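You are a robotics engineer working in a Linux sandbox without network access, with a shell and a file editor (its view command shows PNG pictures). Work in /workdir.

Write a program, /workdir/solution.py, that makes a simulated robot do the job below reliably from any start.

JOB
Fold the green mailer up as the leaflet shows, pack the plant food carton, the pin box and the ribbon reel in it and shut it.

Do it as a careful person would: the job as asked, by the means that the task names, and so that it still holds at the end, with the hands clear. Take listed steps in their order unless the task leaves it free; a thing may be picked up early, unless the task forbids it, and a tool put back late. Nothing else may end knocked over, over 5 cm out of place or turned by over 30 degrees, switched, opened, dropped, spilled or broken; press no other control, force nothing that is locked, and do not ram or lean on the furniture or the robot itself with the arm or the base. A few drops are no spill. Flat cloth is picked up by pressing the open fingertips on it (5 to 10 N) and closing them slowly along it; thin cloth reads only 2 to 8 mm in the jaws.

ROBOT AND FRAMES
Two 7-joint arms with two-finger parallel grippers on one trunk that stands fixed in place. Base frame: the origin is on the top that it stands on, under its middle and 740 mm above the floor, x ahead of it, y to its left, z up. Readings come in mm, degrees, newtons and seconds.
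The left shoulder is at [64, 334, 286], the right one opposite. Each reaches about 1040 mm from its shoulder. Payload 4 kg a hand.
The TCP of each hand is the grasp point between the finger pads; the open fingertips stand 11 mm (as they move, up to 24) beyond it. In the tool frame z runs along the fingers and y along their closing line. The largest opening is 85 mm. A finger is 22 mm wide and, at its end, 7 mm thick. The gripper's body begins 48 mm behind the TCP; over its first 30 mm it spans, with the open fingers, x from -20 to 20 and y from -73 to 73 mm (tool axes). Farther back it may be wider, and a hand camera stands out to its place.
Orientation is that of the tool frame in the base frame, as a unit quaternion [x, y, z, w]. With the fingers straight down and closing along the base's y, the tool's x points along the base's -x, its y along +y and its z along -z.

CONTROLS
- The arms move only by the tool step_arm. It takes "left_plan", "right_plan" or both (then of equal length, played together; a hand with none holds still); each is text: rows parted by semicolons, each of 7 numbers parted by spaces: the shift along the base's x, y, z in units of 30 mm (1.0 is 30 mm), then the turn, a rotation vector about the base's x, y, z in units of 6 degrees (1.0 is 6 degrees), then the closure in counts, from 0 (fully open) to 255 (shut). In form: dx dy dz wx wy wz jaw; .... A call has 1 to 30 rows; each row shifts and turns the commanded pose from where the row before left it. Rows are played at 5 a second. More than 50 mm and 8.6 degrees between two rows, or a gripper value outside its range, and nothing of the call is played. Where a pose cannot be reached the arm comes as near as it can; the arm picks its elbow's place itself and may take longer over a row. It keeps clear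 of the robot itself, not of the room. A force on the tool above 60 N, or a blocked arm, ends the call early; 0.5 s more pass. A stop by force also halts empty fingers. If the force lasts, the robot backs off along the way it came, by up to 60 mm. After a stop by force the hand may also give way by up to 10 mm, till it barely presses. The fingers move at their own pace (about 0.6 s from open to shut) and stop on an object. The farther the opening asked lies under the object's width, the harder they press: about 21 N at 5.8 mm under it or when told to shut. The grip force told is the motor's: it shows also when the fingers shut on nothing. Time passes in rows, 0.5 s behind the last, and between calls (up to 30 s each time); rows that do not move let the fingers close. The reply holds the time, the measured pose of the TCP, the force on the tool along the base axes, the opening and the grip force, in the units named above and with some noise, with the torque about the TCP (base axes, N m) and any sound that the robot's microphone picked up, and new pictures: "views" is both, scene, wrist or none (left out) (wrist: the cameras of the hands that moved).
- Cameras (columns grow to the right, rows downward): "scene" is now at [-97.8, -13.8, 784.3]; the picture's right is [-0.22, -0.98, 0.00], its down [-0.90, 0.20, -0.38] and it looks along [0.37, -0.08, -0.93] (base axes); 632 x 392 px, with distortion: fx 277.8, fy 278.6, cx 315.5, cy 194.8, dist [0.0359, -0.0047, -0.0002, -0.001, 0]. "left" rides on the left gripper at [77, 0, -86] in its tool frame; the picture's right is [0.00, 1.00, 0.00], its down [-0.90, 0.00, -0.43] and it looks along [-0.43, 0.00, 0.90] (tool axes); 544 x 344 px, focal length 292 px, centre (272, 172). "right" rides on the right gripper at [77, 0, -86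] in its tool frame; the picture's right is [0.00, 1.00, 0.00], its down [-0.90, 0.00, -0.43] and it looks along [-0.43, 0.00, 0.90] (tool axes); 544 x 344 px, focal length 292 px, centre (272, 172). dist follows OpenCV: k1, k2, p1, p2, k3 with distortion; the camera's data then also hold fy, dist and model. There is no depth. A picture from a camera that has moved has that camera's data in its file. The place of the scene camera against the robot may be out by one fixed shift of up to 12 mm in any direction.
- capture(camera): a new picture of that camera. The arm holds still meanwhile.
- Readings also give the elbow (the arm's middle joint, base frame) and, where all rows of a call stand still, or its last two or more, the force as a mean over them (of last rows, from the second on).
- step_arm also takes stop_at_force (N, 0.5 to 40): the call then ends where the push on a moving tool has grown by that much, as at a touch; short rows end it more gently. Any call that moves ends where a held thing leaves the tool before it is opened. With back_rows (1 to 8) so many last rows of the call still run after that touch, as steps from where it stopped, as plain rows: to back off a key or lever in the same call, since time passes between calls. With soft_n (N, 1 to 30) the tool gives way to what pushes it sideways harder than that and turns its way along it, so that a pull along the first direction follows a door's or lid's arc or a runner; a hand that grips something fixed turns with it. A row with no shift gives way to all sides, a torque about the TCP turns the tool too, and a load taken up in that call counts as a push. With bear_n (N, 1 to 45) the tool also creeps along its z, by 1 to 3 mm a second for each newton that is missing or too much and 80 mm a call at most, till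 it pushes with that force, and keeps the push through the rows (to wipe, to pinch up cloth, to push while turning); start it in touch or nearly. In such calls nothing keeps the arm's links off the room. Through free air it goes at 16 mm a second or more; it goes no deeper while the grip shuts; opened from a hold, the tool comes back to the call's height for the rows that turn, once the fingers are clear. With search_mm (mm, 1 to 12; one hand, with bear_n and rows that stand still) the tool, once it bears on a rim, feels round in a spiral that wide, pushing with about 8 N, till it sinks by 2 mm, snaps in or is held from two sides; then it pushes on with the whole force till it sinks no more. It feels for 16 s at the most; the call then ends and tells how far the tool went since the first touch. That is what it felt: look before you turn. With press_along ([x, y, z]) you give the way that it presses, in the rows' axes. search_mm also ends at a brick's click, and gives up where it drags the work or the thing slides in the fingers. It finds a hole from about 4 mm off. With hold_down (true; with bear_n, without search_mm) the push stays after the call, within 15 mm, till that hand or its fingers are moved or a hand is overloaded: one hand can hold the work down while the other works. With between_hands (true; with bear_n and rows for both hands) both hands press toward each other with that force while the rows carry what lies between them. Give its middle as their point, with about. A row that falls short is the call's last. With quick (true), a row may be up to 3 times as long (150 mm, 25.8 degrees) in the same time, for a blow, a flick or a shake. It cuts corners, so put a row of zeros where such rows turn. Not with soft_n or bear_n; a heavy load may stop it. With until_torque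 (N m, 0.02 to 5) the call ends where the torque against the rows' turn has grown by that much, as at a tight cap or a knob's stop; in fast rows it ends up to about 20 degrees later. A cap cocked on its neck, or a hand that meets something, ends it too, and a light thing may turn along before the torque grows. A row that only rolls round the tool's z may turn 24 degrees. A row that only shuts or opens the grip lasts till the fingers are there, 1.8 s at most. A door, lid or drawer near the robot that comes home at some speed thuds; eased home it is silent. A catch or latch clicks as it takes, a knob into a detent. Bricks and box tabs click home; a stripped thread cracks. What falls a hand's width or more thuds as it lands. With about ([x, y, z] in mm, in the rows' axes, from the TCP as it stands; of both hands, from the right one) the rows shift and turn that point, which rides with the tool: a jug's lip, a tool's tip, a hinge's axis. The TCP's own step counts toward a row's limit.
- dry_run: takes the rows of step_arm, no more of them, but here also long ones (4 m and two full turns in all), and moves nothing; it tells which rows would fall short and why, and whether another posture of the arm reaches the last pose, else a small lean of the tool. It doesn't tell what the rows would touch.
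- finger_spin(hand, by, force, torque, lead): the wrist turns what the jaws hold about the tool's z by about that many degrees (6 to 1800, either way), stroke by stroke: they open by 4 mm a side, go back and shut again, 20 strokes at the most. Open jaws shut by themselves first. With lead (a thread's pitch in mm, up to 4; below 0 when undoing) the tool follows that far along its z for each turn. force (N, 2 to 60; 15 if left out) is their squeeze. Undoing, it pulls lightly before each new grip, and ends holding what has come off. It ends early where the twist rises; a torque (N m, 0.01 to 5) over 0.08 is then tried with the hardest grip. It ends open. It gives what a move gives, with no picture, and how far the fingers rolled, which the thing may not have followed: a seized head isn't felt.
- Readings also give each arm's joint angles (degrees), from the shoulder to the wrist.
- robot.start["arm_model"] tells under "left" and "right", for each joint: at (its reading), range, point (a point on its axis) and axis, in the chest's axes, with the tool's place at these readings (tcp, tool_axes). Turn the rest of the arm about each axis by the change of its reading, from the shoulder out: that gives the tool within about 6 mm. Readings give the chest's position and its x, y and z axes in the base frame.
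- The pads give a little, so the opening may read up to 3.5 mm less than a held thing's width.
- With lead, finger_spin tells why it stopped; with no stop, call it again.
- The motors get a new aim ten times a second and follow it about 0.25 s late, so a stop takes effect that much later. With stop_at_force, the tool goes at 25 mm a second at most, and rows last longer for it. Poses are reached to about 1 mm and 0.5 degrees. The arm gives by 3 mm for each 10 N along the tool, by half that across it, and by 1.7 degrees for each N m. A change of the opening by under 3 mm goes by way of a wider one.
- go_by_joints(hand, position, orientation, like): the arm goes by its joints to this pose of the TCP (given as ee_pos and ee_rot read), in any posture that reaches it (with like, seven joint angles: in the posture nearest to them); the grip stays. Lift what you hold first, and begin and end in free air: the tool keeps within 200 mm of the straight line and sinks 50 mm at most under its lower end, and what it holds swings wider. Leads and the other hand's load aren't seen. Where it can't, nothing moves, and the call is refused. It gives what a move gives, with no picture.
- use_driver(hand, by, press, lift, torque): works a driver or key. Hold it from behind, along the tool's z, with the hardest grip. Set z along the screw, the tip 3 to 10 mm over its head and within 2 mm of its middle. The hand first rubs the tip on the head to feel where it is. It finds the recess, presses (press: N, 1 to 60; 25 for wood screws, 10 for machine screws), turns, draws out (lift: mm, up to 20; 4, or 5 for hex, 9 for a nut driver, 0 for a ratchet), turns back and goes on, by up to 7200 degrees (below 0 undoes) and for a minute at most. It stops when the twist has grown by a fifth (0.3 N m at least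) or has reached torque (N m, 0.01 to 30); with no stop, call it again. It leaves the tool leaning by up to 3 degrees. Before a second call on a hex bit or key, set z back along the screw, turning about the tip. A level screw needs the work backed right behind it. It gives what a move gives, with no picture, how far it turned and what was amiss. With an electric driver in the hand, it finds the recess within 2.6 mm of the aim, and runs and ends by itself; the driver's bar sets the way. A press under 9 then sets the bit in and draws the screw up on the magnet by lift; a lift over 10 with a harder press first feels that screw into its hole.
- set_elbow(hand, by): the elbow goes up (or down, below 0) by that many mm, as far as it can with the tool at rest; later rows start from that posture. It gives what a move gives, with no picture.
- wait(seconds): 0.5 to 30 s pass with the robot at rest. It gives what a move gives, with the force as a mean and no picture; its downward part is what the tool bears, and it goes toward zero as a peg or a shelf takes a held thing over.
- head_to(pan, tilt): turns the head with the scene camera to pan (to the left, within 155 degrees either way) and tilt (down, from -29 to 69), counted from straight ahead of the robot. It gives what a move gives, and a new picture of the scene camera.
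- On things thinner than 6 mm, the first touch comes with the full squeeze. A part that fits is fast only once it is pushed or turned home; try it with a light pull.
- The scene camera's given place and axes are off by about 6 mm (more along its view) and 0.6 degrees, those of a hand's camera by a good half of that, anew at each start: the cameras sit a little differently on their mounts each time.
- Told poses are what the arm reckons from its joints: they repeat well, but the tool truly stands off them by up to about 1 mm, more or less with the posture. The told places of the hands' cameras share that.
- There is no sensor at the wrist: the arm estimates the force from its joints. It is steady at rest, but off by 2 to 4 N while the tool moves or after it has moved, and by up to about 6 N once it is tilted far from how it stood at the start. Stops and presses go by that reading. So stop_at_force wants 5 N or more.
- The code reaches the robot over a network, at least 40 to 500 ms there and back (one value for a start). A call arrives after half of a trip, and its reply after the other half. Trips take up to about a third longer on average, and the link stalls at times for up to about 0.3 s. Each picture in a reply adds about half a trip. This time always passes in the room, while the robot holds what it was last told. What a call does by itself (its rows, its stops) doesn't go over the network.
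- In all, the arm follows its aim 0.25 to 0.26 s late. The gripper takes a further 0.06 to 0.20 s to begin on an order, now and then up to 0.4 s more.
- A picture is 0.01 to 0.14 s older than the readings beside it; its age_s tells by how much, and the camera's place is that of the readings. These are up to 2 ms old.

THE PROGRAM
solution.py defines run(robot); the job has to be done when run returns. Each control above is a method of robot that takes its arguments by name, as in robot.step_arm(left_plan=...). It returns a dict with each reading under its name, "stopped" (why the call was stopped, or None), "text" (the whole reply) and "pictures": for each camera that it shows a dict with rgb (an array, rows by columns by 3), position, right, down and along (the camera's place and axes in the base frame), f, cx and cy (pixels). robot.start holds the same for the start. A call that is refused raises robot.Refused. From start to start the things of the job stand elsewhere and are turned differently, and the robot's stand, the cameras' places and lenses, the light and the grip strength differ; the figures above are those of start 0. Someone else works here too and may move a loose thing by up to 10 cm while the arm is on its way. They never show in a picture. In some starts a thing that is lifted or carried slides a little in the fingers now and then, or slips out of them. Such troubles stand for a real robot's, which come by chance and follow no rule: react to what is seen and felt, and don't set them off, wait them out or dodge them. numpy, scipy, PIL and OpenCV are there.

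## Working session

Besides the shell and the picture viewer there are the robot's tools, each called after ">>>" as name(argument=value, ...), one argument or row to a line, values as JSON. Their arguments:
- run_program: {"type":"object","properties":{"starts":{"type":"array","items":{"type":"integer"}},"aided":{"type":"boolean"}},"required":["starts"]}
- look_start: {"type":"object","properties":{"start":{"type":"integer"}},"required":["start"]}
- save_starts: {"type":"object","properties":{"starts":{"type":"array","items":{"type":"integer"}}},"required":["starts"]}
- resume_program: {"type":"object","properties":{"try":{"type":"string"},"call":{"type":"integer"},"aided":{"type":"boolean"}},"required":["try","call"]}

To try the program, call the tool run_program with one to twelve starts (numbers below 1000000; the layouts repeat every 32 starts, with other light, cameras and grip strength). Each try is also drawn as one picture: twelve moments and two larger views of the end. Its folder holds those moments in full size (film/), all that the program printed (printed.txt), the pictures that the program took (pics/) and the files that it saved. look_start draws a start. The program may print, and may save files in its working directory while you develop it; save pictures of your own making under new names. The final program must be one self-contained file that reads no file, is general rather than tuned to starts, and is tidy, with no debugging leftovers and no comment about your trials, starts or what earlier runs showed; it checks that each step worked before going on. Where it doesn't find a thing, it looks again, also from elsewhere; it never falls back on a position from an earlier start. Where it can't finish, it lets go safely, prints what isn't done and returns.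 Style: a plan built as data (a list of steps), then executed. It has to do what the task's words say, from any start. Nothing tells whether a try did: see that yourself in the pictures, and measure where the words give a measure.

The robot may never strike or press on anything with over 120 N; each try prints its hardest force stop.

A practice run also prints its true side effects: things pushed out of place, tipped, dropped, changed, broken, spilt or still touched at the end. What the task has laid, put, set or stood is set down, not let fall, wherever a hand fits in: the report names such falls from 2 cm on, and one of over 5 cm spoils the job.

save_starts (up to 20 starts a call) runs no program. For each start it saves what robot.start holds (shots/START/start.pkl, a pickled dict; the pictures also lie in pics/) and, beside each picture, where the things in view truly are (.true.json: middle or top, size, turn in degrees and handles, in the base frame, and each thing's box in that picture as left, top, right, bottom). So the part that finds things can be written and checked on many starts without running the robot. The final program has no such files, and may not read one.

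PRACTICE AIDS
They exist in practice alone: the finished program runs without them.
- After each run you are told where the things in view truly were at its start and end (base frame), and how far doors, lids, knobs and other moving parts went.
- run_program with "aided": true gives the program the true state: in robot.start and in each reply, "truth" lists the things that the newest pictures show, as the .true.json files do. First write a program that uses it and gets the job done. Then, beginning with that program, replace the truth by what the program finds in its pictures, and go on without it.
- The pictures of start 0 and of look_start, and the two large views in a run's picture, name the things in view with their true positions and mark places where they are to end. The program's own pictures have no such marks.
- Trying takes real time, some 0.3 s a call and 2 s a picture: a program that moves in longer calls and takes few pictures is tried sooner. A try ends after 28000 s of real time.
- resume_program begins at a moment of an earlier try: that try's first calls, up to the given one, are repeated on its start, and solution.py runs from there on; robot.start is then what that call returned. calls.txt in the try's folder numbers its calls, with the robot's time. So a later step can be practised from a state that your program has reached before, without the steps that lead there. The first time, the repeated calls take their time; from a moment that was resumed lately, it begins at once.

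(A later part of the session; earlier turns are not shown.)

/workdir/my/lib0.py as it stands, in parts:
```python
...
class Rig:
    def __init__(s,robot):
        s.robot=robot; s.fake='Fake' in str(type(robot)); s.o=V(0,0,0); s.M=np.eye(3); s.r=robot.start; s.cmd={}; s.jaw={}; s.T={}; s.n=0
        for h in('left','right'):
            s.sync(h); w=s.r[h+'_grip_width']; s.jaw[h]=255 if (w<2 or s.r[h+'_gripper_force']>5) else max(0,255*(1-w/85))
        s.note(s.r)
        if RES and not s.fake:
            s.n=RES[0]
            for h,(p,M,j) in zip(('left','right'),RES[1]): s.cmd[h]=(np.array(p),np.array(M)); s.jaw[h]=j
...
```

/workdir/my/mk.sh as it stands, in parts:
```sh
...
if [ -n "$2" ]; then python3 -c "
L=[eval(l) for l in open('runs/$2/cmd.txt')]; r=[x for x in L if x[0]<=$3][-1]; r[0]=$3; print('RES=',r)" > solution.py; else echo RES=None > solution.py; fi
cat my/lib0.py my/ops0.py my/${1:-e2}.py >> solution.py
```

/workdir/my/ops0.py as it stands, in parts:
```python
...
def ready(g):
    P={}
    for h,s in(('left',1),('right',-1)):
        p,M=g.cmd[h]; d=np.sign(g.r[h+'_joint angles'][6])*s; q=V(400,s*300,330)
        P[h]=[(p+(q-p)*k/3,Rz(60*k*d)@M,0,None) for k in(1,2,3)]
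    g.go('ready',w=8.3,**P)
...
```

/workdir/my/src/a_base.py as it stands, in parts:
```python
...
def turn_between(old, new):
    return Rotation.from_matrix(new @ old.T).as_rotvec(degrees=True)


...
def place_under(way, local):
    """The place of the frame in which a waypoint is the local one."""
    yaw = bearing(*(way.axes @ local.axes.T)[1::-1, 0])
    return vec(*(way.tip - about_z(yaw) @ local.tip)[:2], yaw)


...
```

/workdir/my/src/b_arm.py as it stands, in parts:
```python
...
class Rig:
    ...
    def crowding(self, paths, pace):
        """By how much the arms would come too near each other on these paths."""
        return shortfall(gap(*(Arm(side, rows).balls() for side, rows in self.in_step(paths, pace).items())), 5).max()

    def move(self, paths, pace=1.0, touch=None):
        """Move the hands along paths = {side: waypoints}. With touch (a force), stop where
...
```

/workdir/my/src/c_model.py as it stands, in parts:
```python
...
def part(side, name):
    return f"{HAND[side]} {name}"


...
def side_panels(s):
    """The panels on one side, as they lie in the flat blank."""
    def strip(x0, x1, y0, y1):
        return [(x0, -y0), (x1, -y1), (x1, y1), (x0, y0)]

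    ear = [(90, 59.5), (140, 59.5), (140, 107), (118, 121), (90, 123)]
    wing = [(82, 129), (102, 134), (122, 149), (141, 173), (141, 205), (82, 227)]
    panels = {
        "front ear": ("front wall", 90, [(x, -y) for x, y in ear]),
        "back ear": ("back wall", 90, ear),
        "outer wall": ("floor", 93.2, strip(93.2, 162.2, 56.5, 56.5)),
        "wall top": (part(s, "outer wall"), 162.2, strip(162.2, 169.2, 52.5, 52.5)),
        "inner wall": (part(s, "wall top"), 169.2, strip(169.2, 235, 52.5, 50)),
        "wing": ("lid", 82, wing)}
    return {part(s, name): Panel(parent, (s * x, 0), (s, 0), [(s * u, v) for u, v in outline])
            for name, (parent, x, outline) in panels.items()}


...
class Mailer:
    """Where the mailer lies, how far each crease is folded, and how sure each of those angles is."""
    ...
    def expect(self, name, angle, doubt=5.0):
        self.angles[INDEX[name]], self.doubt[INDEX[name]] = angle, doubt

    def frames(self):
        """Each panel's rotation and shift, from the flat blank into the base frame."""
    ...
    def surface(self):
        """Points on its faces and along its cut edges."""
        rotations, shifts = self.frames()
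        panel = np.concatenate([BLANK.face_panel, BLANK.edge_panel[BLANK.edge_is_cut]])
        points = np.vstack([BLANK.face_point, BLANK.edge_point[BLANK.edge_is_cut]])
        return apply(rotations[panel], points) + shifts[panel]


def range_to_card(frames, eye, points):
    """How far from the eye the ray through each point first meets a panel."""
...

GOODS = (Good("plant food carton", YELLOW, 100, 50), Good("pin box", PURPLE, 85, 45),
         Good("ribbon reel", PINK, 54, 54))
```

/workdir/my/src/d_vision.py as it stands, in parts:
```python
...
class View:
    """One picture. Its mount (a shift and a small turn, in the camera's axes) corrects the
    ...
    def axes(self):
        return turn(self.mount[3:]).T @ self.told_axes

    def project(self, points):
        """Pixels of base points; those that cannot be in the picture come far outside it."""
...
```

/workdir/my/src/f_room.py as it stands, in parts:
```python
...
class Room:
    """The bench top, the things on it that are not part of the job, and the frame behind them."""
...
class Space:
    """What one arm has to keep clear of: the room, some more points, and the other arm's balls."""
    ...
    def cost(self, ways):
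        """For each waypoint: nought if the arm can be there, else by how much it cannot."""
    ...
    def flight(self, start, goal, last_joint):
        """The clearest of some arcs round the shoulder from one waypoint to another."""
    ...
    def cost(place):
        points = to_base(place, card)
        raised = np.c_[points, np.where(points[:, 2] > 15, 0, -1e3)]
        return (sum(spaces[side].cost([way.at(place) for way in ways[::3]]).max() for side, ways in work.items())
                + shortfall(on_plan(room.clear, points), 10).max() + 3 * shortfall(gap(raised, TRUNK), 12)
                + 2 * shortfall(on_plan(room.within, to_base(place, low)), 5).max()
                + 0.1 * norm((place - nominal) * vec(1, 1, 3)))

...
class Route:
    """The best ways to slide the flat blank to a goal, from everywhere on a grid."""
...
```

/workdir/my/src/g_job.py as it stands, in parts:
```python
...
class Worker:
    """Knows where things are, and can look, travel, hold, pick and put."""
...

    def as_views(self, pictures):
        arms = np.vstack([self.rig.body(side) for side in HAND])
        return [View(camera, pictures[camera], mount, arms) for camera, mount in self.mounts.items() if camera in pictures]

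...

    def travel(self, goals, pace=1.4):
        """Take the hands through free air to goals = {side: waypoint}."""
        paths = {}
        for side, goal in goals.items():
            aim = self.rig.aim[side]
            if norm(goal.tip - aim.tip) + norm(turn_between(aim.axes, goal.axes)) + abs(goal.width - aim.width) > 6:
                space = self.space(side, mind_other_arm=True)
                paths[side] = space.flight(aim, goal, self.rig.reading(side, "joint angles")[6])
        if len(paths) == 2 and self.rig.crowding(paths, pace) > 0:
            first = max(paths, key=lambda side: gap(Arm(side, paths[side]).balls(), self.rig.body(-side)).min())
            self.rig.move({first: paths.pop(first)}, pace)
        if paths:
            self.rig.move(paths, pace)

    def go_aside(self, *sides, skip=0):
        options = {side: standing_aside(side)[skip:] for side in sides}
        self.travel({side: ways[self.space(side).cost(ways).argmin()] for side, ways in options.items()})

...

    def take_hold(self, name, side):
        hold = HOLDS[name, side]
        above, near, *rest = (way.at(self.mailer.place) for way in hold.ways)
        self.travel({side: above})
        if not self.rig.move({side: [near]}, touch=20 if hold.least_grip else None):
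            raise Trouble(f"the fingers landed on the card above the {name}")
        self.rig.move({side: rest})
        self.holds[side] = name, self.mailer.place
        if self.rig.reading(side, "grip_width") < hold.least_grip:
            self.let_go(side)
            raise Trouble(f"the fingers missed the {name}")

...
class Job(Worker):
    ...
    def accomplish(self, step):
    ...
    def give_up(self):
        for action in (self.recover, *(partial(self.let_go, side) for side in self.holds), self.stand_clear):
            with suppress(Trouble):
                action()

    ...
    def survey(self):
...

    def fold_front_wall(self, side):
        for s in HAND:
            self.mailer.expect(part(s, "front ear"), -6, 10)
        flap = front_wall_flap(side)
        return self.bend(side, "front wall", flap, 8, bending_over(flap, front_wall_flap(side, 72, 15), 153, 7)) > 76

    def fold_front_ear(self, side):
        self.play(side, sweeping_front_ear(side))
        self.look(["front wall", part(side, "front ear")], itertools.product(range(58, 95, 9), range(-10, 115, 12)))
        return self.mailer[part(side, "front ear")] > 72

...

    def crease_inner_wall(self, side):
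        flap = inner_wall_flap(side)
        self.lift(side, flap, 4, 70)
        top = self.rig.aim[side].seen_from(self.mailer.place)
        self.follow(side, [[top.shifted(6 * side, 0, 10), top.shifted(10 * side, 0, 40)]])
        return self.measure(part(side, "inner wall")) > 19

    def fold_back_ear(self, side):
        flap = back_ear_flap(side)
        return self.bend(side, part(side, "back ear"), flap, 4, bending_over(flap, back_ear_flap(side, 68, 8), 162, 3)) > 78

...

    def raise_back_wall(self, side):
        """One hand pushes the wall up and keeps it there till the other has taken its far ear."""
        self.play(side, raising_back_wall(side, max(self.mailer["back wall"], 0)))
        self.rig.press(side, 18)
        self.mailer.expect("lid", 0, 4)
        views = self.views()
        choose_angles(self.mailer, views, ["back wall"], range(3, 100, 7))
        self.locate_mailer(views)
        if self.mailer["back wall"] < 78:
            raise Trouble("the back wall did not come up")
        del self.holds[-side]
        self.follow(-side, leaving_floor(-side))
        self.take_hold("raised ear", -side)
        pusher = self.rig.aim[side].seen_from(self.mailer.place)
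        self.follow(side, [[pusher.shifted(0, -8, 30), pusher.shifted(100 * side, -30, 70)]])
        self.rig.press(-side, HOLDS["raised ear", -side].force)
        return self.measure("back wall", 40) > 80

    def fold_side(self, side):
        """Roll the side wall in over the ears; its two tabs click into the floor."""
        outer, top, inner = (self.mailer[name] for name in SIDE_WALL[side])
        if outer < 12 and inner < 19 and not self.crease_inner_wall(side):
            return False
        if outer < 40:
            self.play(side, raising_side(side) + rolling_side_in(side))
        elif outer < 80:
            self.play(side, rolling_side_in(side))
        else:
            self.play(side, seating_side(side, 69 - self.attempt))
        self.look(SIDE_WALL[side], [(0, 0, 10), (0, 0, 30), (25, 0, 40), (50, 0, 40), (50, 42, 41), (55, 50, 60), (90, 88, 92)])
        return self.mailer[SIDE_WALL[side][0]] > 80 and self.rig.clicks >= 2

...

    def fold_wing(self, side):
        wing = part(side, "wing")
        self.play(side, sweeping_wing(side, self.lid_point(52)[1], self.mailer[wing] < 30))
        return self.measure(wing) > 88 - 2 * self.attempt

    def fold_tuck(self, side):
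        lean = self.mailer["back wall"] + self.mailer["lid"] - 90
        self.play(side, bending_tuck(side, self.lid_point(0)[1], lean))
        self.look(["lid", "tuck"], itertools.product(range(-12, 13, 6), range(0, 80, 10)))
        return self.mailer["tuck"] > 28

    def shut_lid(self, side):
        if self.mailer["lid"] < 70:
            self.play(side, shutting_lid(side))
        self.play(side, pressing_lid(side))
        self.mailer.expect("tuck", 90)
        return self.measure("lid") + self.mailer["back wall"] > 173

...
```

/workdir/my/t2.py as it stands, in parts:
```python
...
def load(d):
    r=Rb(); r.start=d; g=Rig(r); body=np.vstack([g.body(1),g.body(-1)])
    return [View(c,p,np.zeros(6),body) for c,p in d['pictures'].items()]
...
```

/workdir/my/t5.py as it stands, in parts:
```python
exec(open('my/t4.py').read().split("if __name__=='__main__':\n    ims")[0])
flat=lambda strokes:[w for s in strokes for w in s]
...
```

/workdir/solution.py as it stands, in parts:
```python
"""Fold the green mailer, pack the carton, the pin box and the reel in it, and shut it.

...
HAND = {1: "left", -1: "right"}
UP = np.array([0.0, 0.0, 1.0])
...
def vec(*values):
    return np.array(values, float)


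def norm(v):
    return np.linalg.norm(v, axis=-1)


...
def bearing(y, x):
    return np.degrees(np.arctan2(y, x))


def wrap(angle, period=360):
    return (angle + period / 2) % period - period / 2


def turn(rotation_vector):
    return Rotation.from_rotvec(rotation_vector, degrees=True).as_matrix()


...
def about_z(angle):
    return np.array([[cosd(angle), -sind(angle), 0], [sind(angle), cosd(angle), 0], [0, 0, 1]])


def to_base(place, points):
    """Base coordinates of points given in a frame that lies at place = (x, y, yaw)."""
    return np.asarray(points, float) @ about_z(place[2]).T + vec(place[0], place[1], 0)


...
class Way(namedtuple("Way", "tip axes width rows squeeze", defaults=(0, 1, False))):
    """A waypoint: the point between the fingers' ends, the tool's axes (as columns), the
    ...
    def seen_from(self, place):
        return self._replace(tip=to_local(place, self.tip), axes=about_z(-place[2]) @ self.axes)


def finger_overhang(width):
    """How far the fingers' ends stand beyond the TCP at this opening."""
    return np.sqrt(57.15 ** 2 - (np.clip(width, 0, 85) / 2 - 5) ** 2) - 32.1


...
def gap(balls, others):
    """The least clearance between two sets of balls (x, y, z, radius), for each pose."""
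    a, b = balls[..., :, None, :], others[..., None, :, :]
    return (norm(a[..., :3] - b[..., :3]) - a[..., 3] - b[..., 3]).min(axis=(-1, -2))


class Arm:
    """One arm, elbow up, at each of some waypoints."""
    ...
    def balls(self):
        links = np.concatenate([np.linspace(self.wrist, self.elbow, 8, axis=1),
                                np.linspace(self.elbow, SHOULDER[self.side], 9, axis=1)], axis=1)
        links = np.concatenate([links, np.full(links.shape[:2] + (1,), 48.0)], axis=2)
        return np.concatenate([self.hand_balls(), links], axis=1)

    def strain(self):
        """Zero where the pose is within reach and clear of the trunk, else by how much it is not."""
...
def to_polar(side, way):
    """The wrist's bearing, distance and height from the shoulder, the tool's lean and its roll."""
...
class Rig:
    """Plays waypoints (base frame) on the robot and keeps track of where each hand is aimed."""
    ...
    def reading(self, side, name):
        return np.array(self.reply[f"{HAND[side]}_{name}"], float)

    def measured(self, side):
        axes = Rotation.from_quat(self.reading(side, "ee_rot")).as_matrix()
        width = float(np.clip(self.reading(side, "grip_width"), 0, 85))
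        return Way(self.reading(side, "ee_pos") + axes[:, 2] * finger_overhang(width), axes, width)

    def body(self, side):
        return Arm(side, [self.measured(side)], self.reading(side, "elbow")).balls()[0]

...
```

```bash
cd /workdir; cat > my/dev.py <<'EOF'


# ================================================================ development wrapper
import base64, pickle, time, traceback, zlib
LOG = open("log.txt", "w")
D = {"n": 0, "T": {}, "P": {}, "job": None, "looks": [], "states": {}}
def log(*a): print(*a, file=LOG, flush=True)
def f3(v): return "(" + ",".join(str(int(round(x))) for x in v) + ")"
def my_name(n):
    n = n.replace("green mailer ", "").replace("lid wing", "wing").replace("tuck flap", "tuck")
    return n.replace("left", "@").replace("right", "left").replace("@", "right")
def short(n): return "".join(w[0] for w in n.split()).upper()
def true_mailer():
    if "green mailer" not in D["T"]: return None
    t = D["T"]["green mailer"]
    return Mailer((*t["centre"][:2], t["yaw"]), {my_name(n): x["now"] for n, x in D["T"].items() if "now" in x})
def changes(reply):
    o = ""
    for t in reply.get("truth") or []:
        n = t["name"]; D["T"][n] = t
        if "now" in t: k, v = short(my_name(n)), vec(t["now"])
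        elif "centre" in t: k, v = "@" + n.split()[-1][:3], vec(*t["centre"], t.get("yaw", 0), t.get("tilt", 0))
        else: continue
        if np.abs(v - D["P"].get(k, 0)).max() > 1.9: o += f" {k}={f3(v)[1:-1]}"; D["P"][k] = v
    return o
_call = Rig.call
def call(self, control, **kw):
    reply = _call(self, control, **kw); D["n"] += 1; job = D["job"]; o = changes(reply)
    if control != "capture":
        tag = "/".join(f.name for f in traceback.extract_stack()[:-2] if f.name not in ("play", "follow", "move", "<module>", "accomplish", "run", "main", "wrapped"))[-34:]
        s = f"{D['n']} t{reply['clock']:.0f} {tag}"
        for side, h in HAND.items():
            F = self.reading(side, "wrist_force") @ about_z(job.mailer.place[2]); m = self.measured(side).seen_from(job.mailer.place)
            if h + "_plan" in kw: s += f" | {h[0]} {f3(m.tip)} F{f3(F)} w{m.width:.0f}"
            elif norm(F) > 7: s += f" | ({h[0]} F{f3(F)})"
        ex = {k: v for k, v in reply.items() if v and k not in self.robot.start and k not in ("truth", "pictures") and not any(w in k for w in ("allow a turn", "mean force", "so far", "stopped"))}
        log(s, ">", o, (reply["stopped"] or "")[:200], str(ex)[:300] if ex else "")
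    elif o: log(D["n"], "see", o)
    return reply
Rig.call = call
_fit = fit_mailer
def fit_mailer(mailer, views, *a, **k):
    before = (mailer.place.copy(), mailer.angles.copy(), mailer.doubt.copy()); share = _fit(mailer, views, *a, **k); t = true_mailer()
    D["looks"].append(dict(n=D["n"], before=before, true=t and (t.place, t.angles), views=[(v.camera, v.n, v.mount.copy(), v.arms) for v in views]))
    e = np.round([*(mailer.place - t.place)[:2], wrap(mailer.place[2] - t.place[2])], 1).tolist() if t else ""
    log(f"  FIT {share:.2f} {f3(mailer.place)} err{e}", " ".join(f"{short(n)}={mailer[n]:.0f}" + (f"/{t[n]:.0f}" if t else "") for n in PANELS if (abs(mailer[n] - t[n]) > 2.5 if t else abs(mailer[n] - D["P"].get(n, 0)) > 2.5)))
    D["P"].update({n: mailer[n] for n in PANELS if abs(mailer[n] - D["P"].get(n, 0)) > 2.5})
    return share
_as_views = Worker.as_views
def as_views(self, pictures):
    views = _as_views(self, pictures)
    for i, v in enumerate(views): v.n = D["n"] - len(views) + 1 + i
    return views
Worker.as_views = as_views
_find = find_good
def find_good(good, views, *a):
    p = _find(good, views, *a); t = D["T"].get(good.name)
    log("  GOOD", good.name, None if p is None else f3(p), t and f3([*t["centre"][:2], t["yaw"]]))
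    return p
find_good = find_good
def state(job):
    return dict(n=D["n"], aim={s: tuple(w) for s, w in job.rig.aim.items()}, mounts=job.mounts, mailer=job.mailer.__dict__,
                lying={g.name: p for g, p in job.lying.items()}, holds=job.holds, stack=job.stack, T=D["T"])
def run(robot):
    job = D["job"] = Job(robot); first = 0; changes(robot.start)
    if RES:
        first, s, c = pickle.loads(zlib.decompress(base64.b85decode(RES)))
        D["n"], D["T"] = s["n"], s["T"]; job.rig.aim = {k: Way(*w) for k, w in s["aim"].items()}; job.mailer.__dict__ = s["mailer"]
        job.mounts, job.holds, job.stack = s["mounts"], s["holds"], s["stack"]; job.lying = {g: s["lying"][g.name] for g in GOODS if g.name in s["lying"]}
        job.room = Room.__new__(Room); job.room.__dict__, job.stations, job.busy = c; job.route = Route(job.room, job.stations["middle"])
    try:
        for n, step in list(enumerate(PLAN))[first:LAST]:
            D["states"][n] = pickle.dumps(state(job)); log(f"== {n} {step.title} (call {D['n']}, cpu {time.process_time():.0f})")
            if not job.accomplish(step):
                log("FAILED", n, step.title); job.give_up(); print("Not done:", step.title); return
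        D["states"][n + 1] = pickle.dumps(state(job)); log("END", n + 1, D["n"], {k: np.round(v, 1).tolist() for k, v in job.mounts.items()})
    except Exception:
        log("CRASH", traceback.format_exc()); raise
    finally:
        pickle.dump(dict(states=D["states"], looks=D["looks"], common=job.room and (job.room.__dict__, job.stations, job.busy)), open("state.pkl", "wb"))
_print = print
def print(*a): log("PRINT", *a); _print(*a)
EOF
cat > my/build.py <<'EOF'
"""build.py final | dev [LAST [run step]]"""
import sys,glob,pickle,zlib,base64
src=''.join(open(f).read() for f in sorted(glob.glob('/workdir/my/src/*.py')))
if sys.argv[1]=='dev':
    last=int(sys.argv[2]) if len(sys.argv)>2 else 99; res=None
    if len(sys.argv)>3:
        d=pickle.load(open(f'/workdir/runs/{sys.argv[3]}/state.pkl','rb')); k=int(sys.argv[4]); s=pickle.loads(d['states'][k])
        res=base64.b85encode(zlib.compress(pickle.dumps((k,s,d['common'])))).decode(); print('resume at call',s['n'])
    src+=f'\nLAST={last}\nRES={res!r}\n'+open('/workdir/my/dev.py').read()
open('/workdir/solution.py','w').write(src); print(len(src.splitlines()),'lines')
EOF
cat > my/sim.py <<'EOF'
"""offline stand-in with drawn pictures: sim.py [-v] starts..."""
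import sys,glob,json,os,pickle,time
os.makedirs('/tmp/sim',exist_ok=True); os.chdir('/tmp/sim')
exec(''.join(open(f).read() for f in sorted(glob.glob('/workdir/my/src/*.py')))+'\nLAST=99\nRES=None\n'+open('/workdir/my/dev.py').read())
COL={YELLOW:(215,175,40),PURPLE:(130,60,160),PINK:(235,120,160)}
CAM=np.array([[0,1,0],[-0.9026,0,-0.4305],[-0.4305,0,0.9026]])
def RESULT(step):
    f=step.action.__name__; s=step.arguments[0] if step.arguments else 0
    if s not in (1,-1): return {}
    return {'fold_front_wall':{'front wall':85},'fold_front_ear':{part(s,'front ear'):92},'crease_inner_wall':{part(s,'inner wall'):27},'fold_back_ear':{part(s,'back ear'):90},
      'raise_back_wall':{'back wall':86},'fold_side':dict.fromkeys(SIDE_WALL[s],90),'fold_wing':{part(s,'wing'):96},'fold_tuck':{'tuck':41},'shut_lid':{'lid':94,'tuck':85}}.get(f,{})
class Fake:
    class Refused(Exception): pass
    def __init__(s,st):
        s.start=pickle.load(open(f'/workdir/shots/{st}/start.pkl','rb')); s.s=dict(s.start); T={}
        for c in ['scene','left','right']:
            for t in json.load(open(f'/workdir/shots/{st}/pics/000_{c}.true.json'))['things']:
                if 'yaw' in t and 'centre' in t: T[t['name']]=vec(*t['centre'][:2],t['yaw'])
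        if st==11: T['ribbon reel']=vec(149,-580,0)
        if st==17: T['plant food carton']=vec(250,480,20)
        s.m=Mailer(T['green mailer']); s.g={g:[T[g.name],0.] for g in GOODS}; rig=Rig(s); s.w=dict(rig.aim); s.held={}; s.worst={}; s.pinch=None
        V=[View(c,s.start['pictures'][c],np.zeros(6),np.vstack([rig.body(1),rig.body(-1)])) for c in('scene','left','right')]; s.room=Room(V,s.m.place)
        s.scene=pickle.load(open('/workdir/runs/041_start29/survey.pkl','rb'))['pictures']['scene']; s.roll={k:-k*rig.reading(k,'joint angles')[6] for k in HAND}; s.clicks=0
    def truth(s):
        return [dict(name='green mailer',centre=[*s.m.place[:2],2],yaw=s.m.place[2])]+[dict(name=g.name,centre=[*p[:2],z+8],yaw=p[2]) for g,(p,z) in s.g.items()]+[dict(name=my_name(n),now=s.m[n]) for n in PANELS]
    def capture(s,camera):
        if camera=='scene': p=dict(s.scene)
        else:
            w=s.w[1 if camera=='left' else -1]; r,d,a=CAM@w.axes.T; p=dict(s.start['pictures'][camera],position=w.tcp+w.axes@vec(77,0,-86),right=r,down=d,along=a)
        v=View(camera,p,np.zeros(6),None); im=np.full((p['rgb'].shape[0]*3,p['rgb'].shape[1]*3,3),70,np.uint8)
        def hull(P,c):
            q=v.project(P); q=q[q[:,0]>-999]
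            if len(q)>2: cv2.fillConvexPoly(im,cv2.convexHull(np.rint(q*3+1).astype(np.int32)),c)
        hull(GROUND[s.room.within>0],(200,178,138)); L,n=ndimage.label(s.room.clear<0)
        for k in range(n): hull(GROUND[L==k+1],(225,225,220))
        R,S=s.m.frames()
        for i,pn in enumerate(PANELS.values()):
            o=np.array(pn.outline,float); o=np.linspace(o,np.roll(o,1,0),6).reshape(-1,2); hull(np.vstack([np.c_[o,np.full(len(o),z)] for z in(0,3)])@R[i].T+S[i],(75,140,85))
        for g,(pl,z) in sorted(s.g.items(),key=lambda x:x[1][1]):
            P=to_base(pl,g.rim()[0] if g.is_round else np.array([(a*g.length/2,b*g.width/2,c) for a in(1,-1) for b in(1,-1) for c in(0,16)]))+UP*z; c=P.mean(0)+UP*8
            if range_to_card((R,S),v.eye,c[None])[0]>norm(c-v.eye)-2: hull(P,COL[g.colour])
        return dict(stopped=None,truth=s.truth(),pictures={camera:dict(p,rgb=cv2.resize(im,None,fx=1/3,fy=1/3,interpolation=cv2.INTER_AREA))})
    def head_to(s,pan,tilt): return {**s.s,**s.capture('scene')}
    def step_arm(s,left_plan=None,right_plan=None,stop_at_force=None):
        job=D['job']; P={k:np.array([r.split() for r in t.split(';')],float) for k,t in((1,left_plan),(-1,right_plan)) if t}; stack=[f.name for f in traceback.extract_stack()]
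        W={k:[] for k in HAND}; width={k:s.s[HAND[k]+'_grip_width'] for k in HAND}
        for i in range(len(next(iter(P.values())))):
            old=dict(s.w)
            for k,rows in P.items():
                r=rows[i]; assert norm(r[:3])*30<50 and norm(r[3:6])*6<8.6; A=turn(r[3:6]*6)@s.w[k].axes; tcp=s.w[k].tcp+r[:3]*30; w=(255-r[6])/3
                for g,(pl,z) in s.g.items():
                    if w==0 and width[k]>g.width and norm(tcp-vec(*pl[:2],z+22))<18: s.held[k]=(g,Way(tcp+A[:,2]*finger_overhang(g.width)-UP*z,A).seen_from(pl))
                if k in s.held and w>0: del s.held[k]
                if k in s.held: w=s.held[k][0].width
                s.w[k]=Way(tcp+A[:,2]*finger_overhang(w),A,w,1,k in s.held); width[k]=w
                if k in s.held: g,loc=s.held[k]; s.g[g]=[place_under(s.w[k],loc),s.w[k].tip[2]-loc.tip[2]]
                if 'carry' in stack and not {'take_hold','let_go','travel'}&set(stack): s.m.place=place_under(s.w[k],old[k].seen_from(s.m.place))
            if 'drag' in stack and all(w.tip[2]<5 for w in[*old.values(),*s.w.values()]):
                a,b=[(w[1].tip+w[-1].tip)/2 for w in(old,s.w)]; d=0.55*wrap(np.diff([bearing(*(w[1].tip-w[-1].tip)[1::-1]) for w in(old,s.w)])[0])
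                s.m.place=vec(*(a+0.8*(b-a)+about_z(d)@(vec(*s.m.place[:2],0)-a))[:2],s.m.place[2]+d)
            for k in HAND: W[k].append(s.w[k])
            s.s['clock']+=max(0.2,max(norm(r[i,:3])*30/25 for r in P.values())) if stop_at_force else 0.2
        s.s['clock']+=0.9
        for k,h in HAND.items():
            w=s.w[k]
            for x in W[k]: s.roll[k]+=wrap(to_polar(k,x)[5]-s.roll[k])
            s.s.update({h+'_ee_pos':w.tcp,h+'_ee_rot':Rotation.from_matrix(w.axes).as_quat(),h+'_grip_width':max(w.width,6*('take_hold' in stack)),h+'_elbow':Arm(k,[w]).elbow[0],h+'_joint angles':[0]*6+[-k*s.roll[k]]})
        c={'gap':-gap(Arm(1,W[1]).balls(),Arm(-1,W[-1]).balls()).min()}
        for k in P:
            st=Arm(k,W[k]).strain(); c['strain']=max(c.get('strain',0),st.max()); c['room']=max(c.get('room',0),(Space(s.room,k).cost(W[k])-st).max()-8)
            if 'travel' in stack: card=s.m.surface(); c['card']=max(c.get('card',0),-gap(Arm(k,W[k]).balls(),np.c_[card,np.zeros(len(card))]).min())
        for n,x in c.items():
            if x>2: key=f'{s.n}{n}'+'T'*('travel' in stack); s.worst[key]=max(s.worst.get(key,0),round(x)); log('   !',key,round(x))
        heard=None
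        if 'follow' in stack and s.todo is not None:
            for n,a in s.todo.items(): s.m.expect(n,a)
            s.todo=None; heard='click, click'
        return dict(s.s,stopped=None,truth=s.truth(),heard=heard)
Rig.press=lambda *a:None
_acc=Job.accomplish
def wrapped(job,step):
    f=job.rig.robot; f.n=PLAN.index(step); f.todo=RESULT(step); return _acc(job,step)
Job.accomplish=wrapped
if __name__=='__main__':
    for st in map(int,sys.argv[1:]):
        LOG=open(f'log{st}.txt','w'); D.update(n=0,T={},P={},looks=[],states={}); f=Fake(st); t0=time.time()
        try: run(f)
        except Exception: traceback.print_exc()
        _print(st,'step',f.n,'calls',D['n'],'t',round(f.s['clock']),'cpu',round(time.time()-t0),'parks',open(f'log{st}.txt').read().count('clear_bench/park |'),f.worst,flush=True)
EOF
python3 my/sim.py 27 2>&1 | tail -20
```

```text
Traceback (most recent call last):
  File "<string>", line 1875, in run
  File "<string>", line 1809, in log
TypeError: print() got an unexpected keyword argument 'file'

During handling of the above exception, another exception occurred:

Traceback (most recent call last):
  File "/workdir/my/sim.py", line 87, in <module>
    try: run(f)
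         ~~~^^^
  File "<string>", line 1880, in run
  File "<string>", line 1809, in log
TypeError: print() got an unexpected keyword argument 'file'
Traceback (most recent call last):
  File "/workdir/my/sim.py", line 89, in <module>
    _print(st,'step',f.n,'calls',D['n'],'t',round(f.s['clock']),'cpu',round(time.time()-t0),'parks',open(f'log{st}.txt').read().count('clear_bench/park |'),f.worst,flush=True)
                     ^^^
AttributeError: 'Fake' object has no attribute 'n'
```

```bash
cd /workdir; sed -i 's/^def log(\*a): print/def log(*a): _print/' my/dev.py; python3 my/sim.py 27 2>&1 | tail -20; grep -v " t[0-9]" /tmp/sim/log27.txt | cut -c1-200 | head -70
```

```text
Traceback (most recent call last):
  File "/workdir/my/sim.py", line 87, in <module>
    try: run(f)
         ~~~^^^
  File "<string>", line 1876, in run
  File "/workdir/my/sim.py", line 82, in wrapped
    f=job.rig.robot; f.n=PLAN.index(step); f.todo=RESULT(step); return _acc(job,step)
                                                                       ~~~~^^^^^^^^^^
  File "<string>", line 1484, in accomplish
  File "<string>", line 1501, in survey
  File "<string>", line 1272, in outlooks
  File "<string>", line 1336, in go_aside
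  File "<string>", line 1332, in travel
  File "<string>", line 303, in move
  File "<string>", line 1838, in call
ValueError: The truth value of an array with more than one element is ambiguous. Use a.any() or a.all()
27 step 0 calls 2 t 7 cpu 0 parks 0 {'0strainT': 10}
== 0 look the bench over (call 0, cpu 1)
   ! 0strainT 10
CRASH Traceback (most recent call last):
  File "<string>", line 1876, in run
  File "/workdir/my/sim.py", line 82, in wrapped
    f=job.rig.robot; f.n=PLAN.index(step); f.todo=RESULT(step); return _acc(job,step)
                                                                       ~~~~^^^^^^^^^^
  File "<string>", line 1484, in accomplish
  File "<string>", line 1501, in survey
  File "<string>", line 1272, in outlooks
  File "<string>", line 1336, in go_aside
  File "<string>", line 1332, in travel
  File "<string>", line 303, in move
  File "<string>", line 1838, in call
ValueError: The truth value of an array with more than one element is ambiguous. Use a.any() or a.all()
```

```bash
cd /workdir; sed -i 's/if v and k not in self.robot.start and k not in/if k not in self.robot.start and v and k not in/' my/dev.py; python3 my/sim.py 27 2>&1 | tail -20; grep -v " t[0-9]" /tmp/sim/log27.txt | cut -c1-200 | head -90
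```

```text
Not done: fold the first front ear in
27 step 4 calls 92 t 168 cpu 8 parks 2 {'0strainT': 10}
== 0 look the bench over (call 0, cpu 1)
   ! 0strainT 10
  FIT 0.98 (254,-53,93) err[2.3, -0.1, -0.0] 
== 1 make room on the bench (call 5, cpu 4)
  GOOD plant food carton (299,-397,116) (298,-399,116)
  GOOD pin box (243,327,108) (242,330,108)
  GOOD ribbon reel (135,193,0) (133,195,179)
  GOOD ribbon reel (130,195,0) (133,195,179)
  GOOD ribbon reel (371,260,0) (372,263,-111)
  GOOD plant food carton (301,-398,116) (298,-399,116)
  GOOD plant food carton (310,-490,140) (308,-492,140)
== 2 slide the blank to the middle (call 31, cpu 6)
  FIT 0.97 (254,-53,93) err[2.3, -0.1, -0.0] 
  FIT 0.96 (234,0,90) err[2.2, -0.5, -0.1] 
  FIT 0.97 (232,0,90) err[0.2, -0.0, 0.0] 
== 3 fold the front wall up (call 43, cpu 7)
  FIT 0.92 (231,0,90) err[-0.0, -0.0, 0.1] FW=123/85 LFE=-6/0 RFE=-5/0
== 4 fold the first front ear in (call 57, cpu 7)
  FIT 0.93 (231,0,90) err[-0.0, 0.1, 0.1] FW=82/85 LFE=-6/0 RFE=2/92
  FIT 0.93 (231,0,90) err[0.0, 0.0, 0.1] FW=82/85 LFE=-6/0 RFE=2/92
  FIT 0.93 (231,0,90) err[0.0, 0.1, 0.1] FW=82/85 LFE=-6/0 RFE=2/92
  FIT 0.93 (231,0,90) err[0.0, 0.1, 0.1] FW=82/85 LFE=-6/0 RFE=2/92
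FAILED 4 fold the first front ear in
PRINT Not done: fold the first front ear in
```

```bash
cd /workdir; python3 - <<'EOF'
s=open('my/dev.py').read()
s=s.replace('''    return share
_as_views''','''    if TRUTH and t and not k.get("calibrate"):
        mailer.place, mailer.angles = t.place, t.angles; return 1.0
    return share
_as_views''')
open('my/dev.py','w').write(s)
s=open('my/build.py').read()
s=s.replace("if sys.argv[1]=='dev':","if sys.argv[1] in('dev','truth'):").replace("\\nLAST={last}","\\nTRUTH={sys.argv[1]==\"truth\"}\\nLAST={last}")
open('my/build.py','w').write(s)
s=open('my/sim.py').read()
s=s.replace("'\\nLAST=99","'\\nTRUTH=True\\nLAST=99")
open('my/sim.py','w').write(s)
EOF
export OMP_NUM_THREADS=1 OPENBLAS_NUM_THREADS=1; (python3 my/sim.py $(seq 0 2 31) > /tmp/o1 2>&1 &  python3 my/sim.py $(seq 1 2 31) > /tmp/o2 2>&1; wait); cat /tmp/o1 /tmp/o2 | tr -d "'" | cut -c1-330 | tail -70
```

```text
0 step 23 calls 328 t 593 cpu 15 parks 2 {0strainT: 5, 2strain: 3}
2 step 23 calls 323 t 556 cpu 13 parks 2 {0strainT: 5}
4 step 23 calls 338 t 605 cpu 15 parks 2 {2gapT: 48}
6 step 23 calls 349 t 630 cpu 16 parks 3 {2gapT: 46, 2strainT: 3}
8 step 23 calls 340 t 624 cpu 16 parks 2 {11strain: 76, 11strainT: 22}
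10 step 23 calls 334 t 589 cpu 19 parks 2 {}
12 step 23 calls 323 t 561 cpu 15 parks 2 {}
14 step 23 calls 336 t 594 cpu 19 parks 2 {2gapT: 2}
16 step 23 calls 326 t 570 cpu 17 parks 2 {}
18 step 23 calls 328 t 588 cpu 17 parks 2 {2strain: 2}
20 step 23 calls 346 t 607 cpu 22 parks 3 {2gapT: 15}
22 step 23 calls 347 t 613 cpu 21 parks 3 {2gapT: 57, 2strain: 2}
24 step 23 calls 338 t 614 cpu 21 parks 2 {0strainT: 12, 2gapT: 78, 11strain: 76, 11strainT: 22}
26 step 23 calls 347 t 631 cpu 25 parks 2 {3room: 4, 7strain: 20, 11strain: 15, 13room: 11}
28 step 23 calls 339 t 623 cpu 21 parks 2 {2gapT: 56, 11strain: 76, 11strainT: 22}
30 step 23 calls 323 t 564 cpu 18 parks 2 {}
1 step 23 calls 322 t 557 cpu 13 parks 2 {0strainT: 13}
3 step 23 calls 329 t 589 cpu 14 parks 2 {0strainT: 2}
5 step 23 calls 333 t 601 cpu 14 parks 2 {}
7 step 23 calls 342 t 642 cpu 14 parks 2 {2gapT: 43, 11strain: 76, 11strainT: 22}
9 step 23 calls 324 t 560 cpu 12 parks 2 {}
11 step 23 calls 325 t 592 cpu 17 parks 1 {2strain: 8}
13 step 23 calls 323 t 555 cpu 16 parks 2 {0strainT: 2, 2strain: 8}
15 step 23 calls 340 t 626 cpu 19 parks 2 {2gapT: 27, 11strain: 76, 11strainT: 22}
17 step 23 calls 337 t 608 cpu 20 parks 2 {2strain: 8, 2strainT: 4}
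19 step 23 calls 325 t 577 cpu 17 parks 2 {}
21 step 23 calls 331 t 594 cpu 23 parks 1 {2strainT: 24, 2strain: 22, 7strain: 2, 9room: 4}
23 step 23 calls 335 t 612 cpu 26 parks 2 {1gapT: 10, 1strainT: 4, 1gap: 9, 1strain: 7, 1room: 11, 1roomT: 18}
25 step 23 calls 326 t 590 cpu 19 parks 2 {1strainT: 5}
27 step 23 calls 322 t 553 cpu 20 parks 2 {0strainT: 10}
29 step 23 calls 346 t 646 cpu 23 parks 2 {2gapT: 43, 6strain: 4, 11strain: 81, 11strainT: 24}
31 step 23 calls 337 t 582 cpu 18 parks 3 {0strainT: 15}
```

```bash
cd /workdir; python3 - <<'EOF'
s=open('my/src/g_job.py').read()
old=s[s.index("    def travel(self"):s.index("    def go_aside")]
new='''    def travel(self, goals, pace=1.4):
        """Take the hands through free air to goals = {side: waypoint}, together if there is room for that."""
        paths = {}
        for side, goal in goals.items():
            aim = self.rig.aim[side]
            if norm(goal.tip - aim.tip) + norm(turn_between(aim.axes, goal.axes)) + abs(goal.width - aim.width) > 6:
                space = self.space(side, mind_other_arm=len(goals) == 1)
                paths[side] = space.flight(aim, goal, self.rig.reading(side, "joint angles")[6])
        if len(paths) == 2 and self.rig.crowding(paths, pace) > 0:
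            self.go_aside(1)
            for side in (-1, 1):
                self.travel({side: goals[side]}, pace)
        elif paths:
            self.rig.move(paths, pace)

'''
s=s.replace(old,new)
open('my/src/g_job.py','w').write(s)
s=open('my/sim.py').read()
s=s.replace("yaw=s.m.place[2])]","yaw=wrap(s.m.place[2]))]")
open('my/sim.py','w').write(s)
EOF
export OMP_NUM_THREADS=1 OPENBLAS_NUM_THREADS=1; (python3 my/sim.py 4 6 22 24 > /tmp/o1 2>&1 &  python3 my/sim.py 28 7 29 21 > /tmp/o2 2>&1; wait); cat /tmp/o1 /tmp/o2 | tr -d "'" | cut -c1-330; grep -c "drag/travel/go_aside" /tmp/sim/log{4,6,22,24,28,7,29,21}.txt; grep -A1 '!' /tmp/sim/log21.txt | cut -c1-200 | head -30; python3 my/build.py truth
```

```text
4 step 23 calls 343 t 626 cpu 17 parks 2 {2gapT: 34, 2strainT: 7}
6 step 23 calls 352 t 653 cpu 19 parks 3 {2gapT: 61}
22 step 23 calls 350 t 632 cpu 18 parks 3 {2gapT: 56, 2strain: 2, 2strainT: 7}
24 step 23 calls 336 t 592 cpu 19 parks 2 {0strainT: 12}
28 step 23 calls 337 t 600 cpu 18 parks 2 {}
7 step 23 calls 341 t 623 cpu 18 parks 2 {}
29 step 23 calls 350 t 658 cpu 19 parks 2 {2gapT: 61, 6strain: 4}
21 step 23 calls 335 t 612 cpu 21 parks 1 {2strainT: 24, 2strain: 22, 7strain: 2, 9room: 4}
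/tmp/sim/log4.txt:2
/tmp/sim/log6.txt:2
/tmp/sim/log22.txt:1
/tmp/sim/log24.txt:1
/tmp/sim/log28.txt:1
/tmp/sim/log7.txt:2
/tmp/sim/log29.txt:5
/tmp/sim/log21.txt:2
   ! 2strainT 24
21 t32 slide_blank/drag/travel | l (-70,117,53) F(0,0,0) w0 | r (50,-27,53) F(0,0,0) w0 >   
   ! 2strain 22
22 t39 slide_blank/drag | l (-145,41,4) F(0,0,0) w0 | r (38,11,4) F(0,0,0) w0 >  @mai=195,-421,2,-37,0  
--
   ! 7strain 2
102 t207 keep_hold/take_hold | r (-66,32,-4) F(0,0,0) w60 >   
--
   ! 9room 4
119 t235 crease_inner_wall/lift | l (237,0,2) F(0,0,0) w0 >  LIW=27  {'heard': 'click, click'}
1888 lines
```

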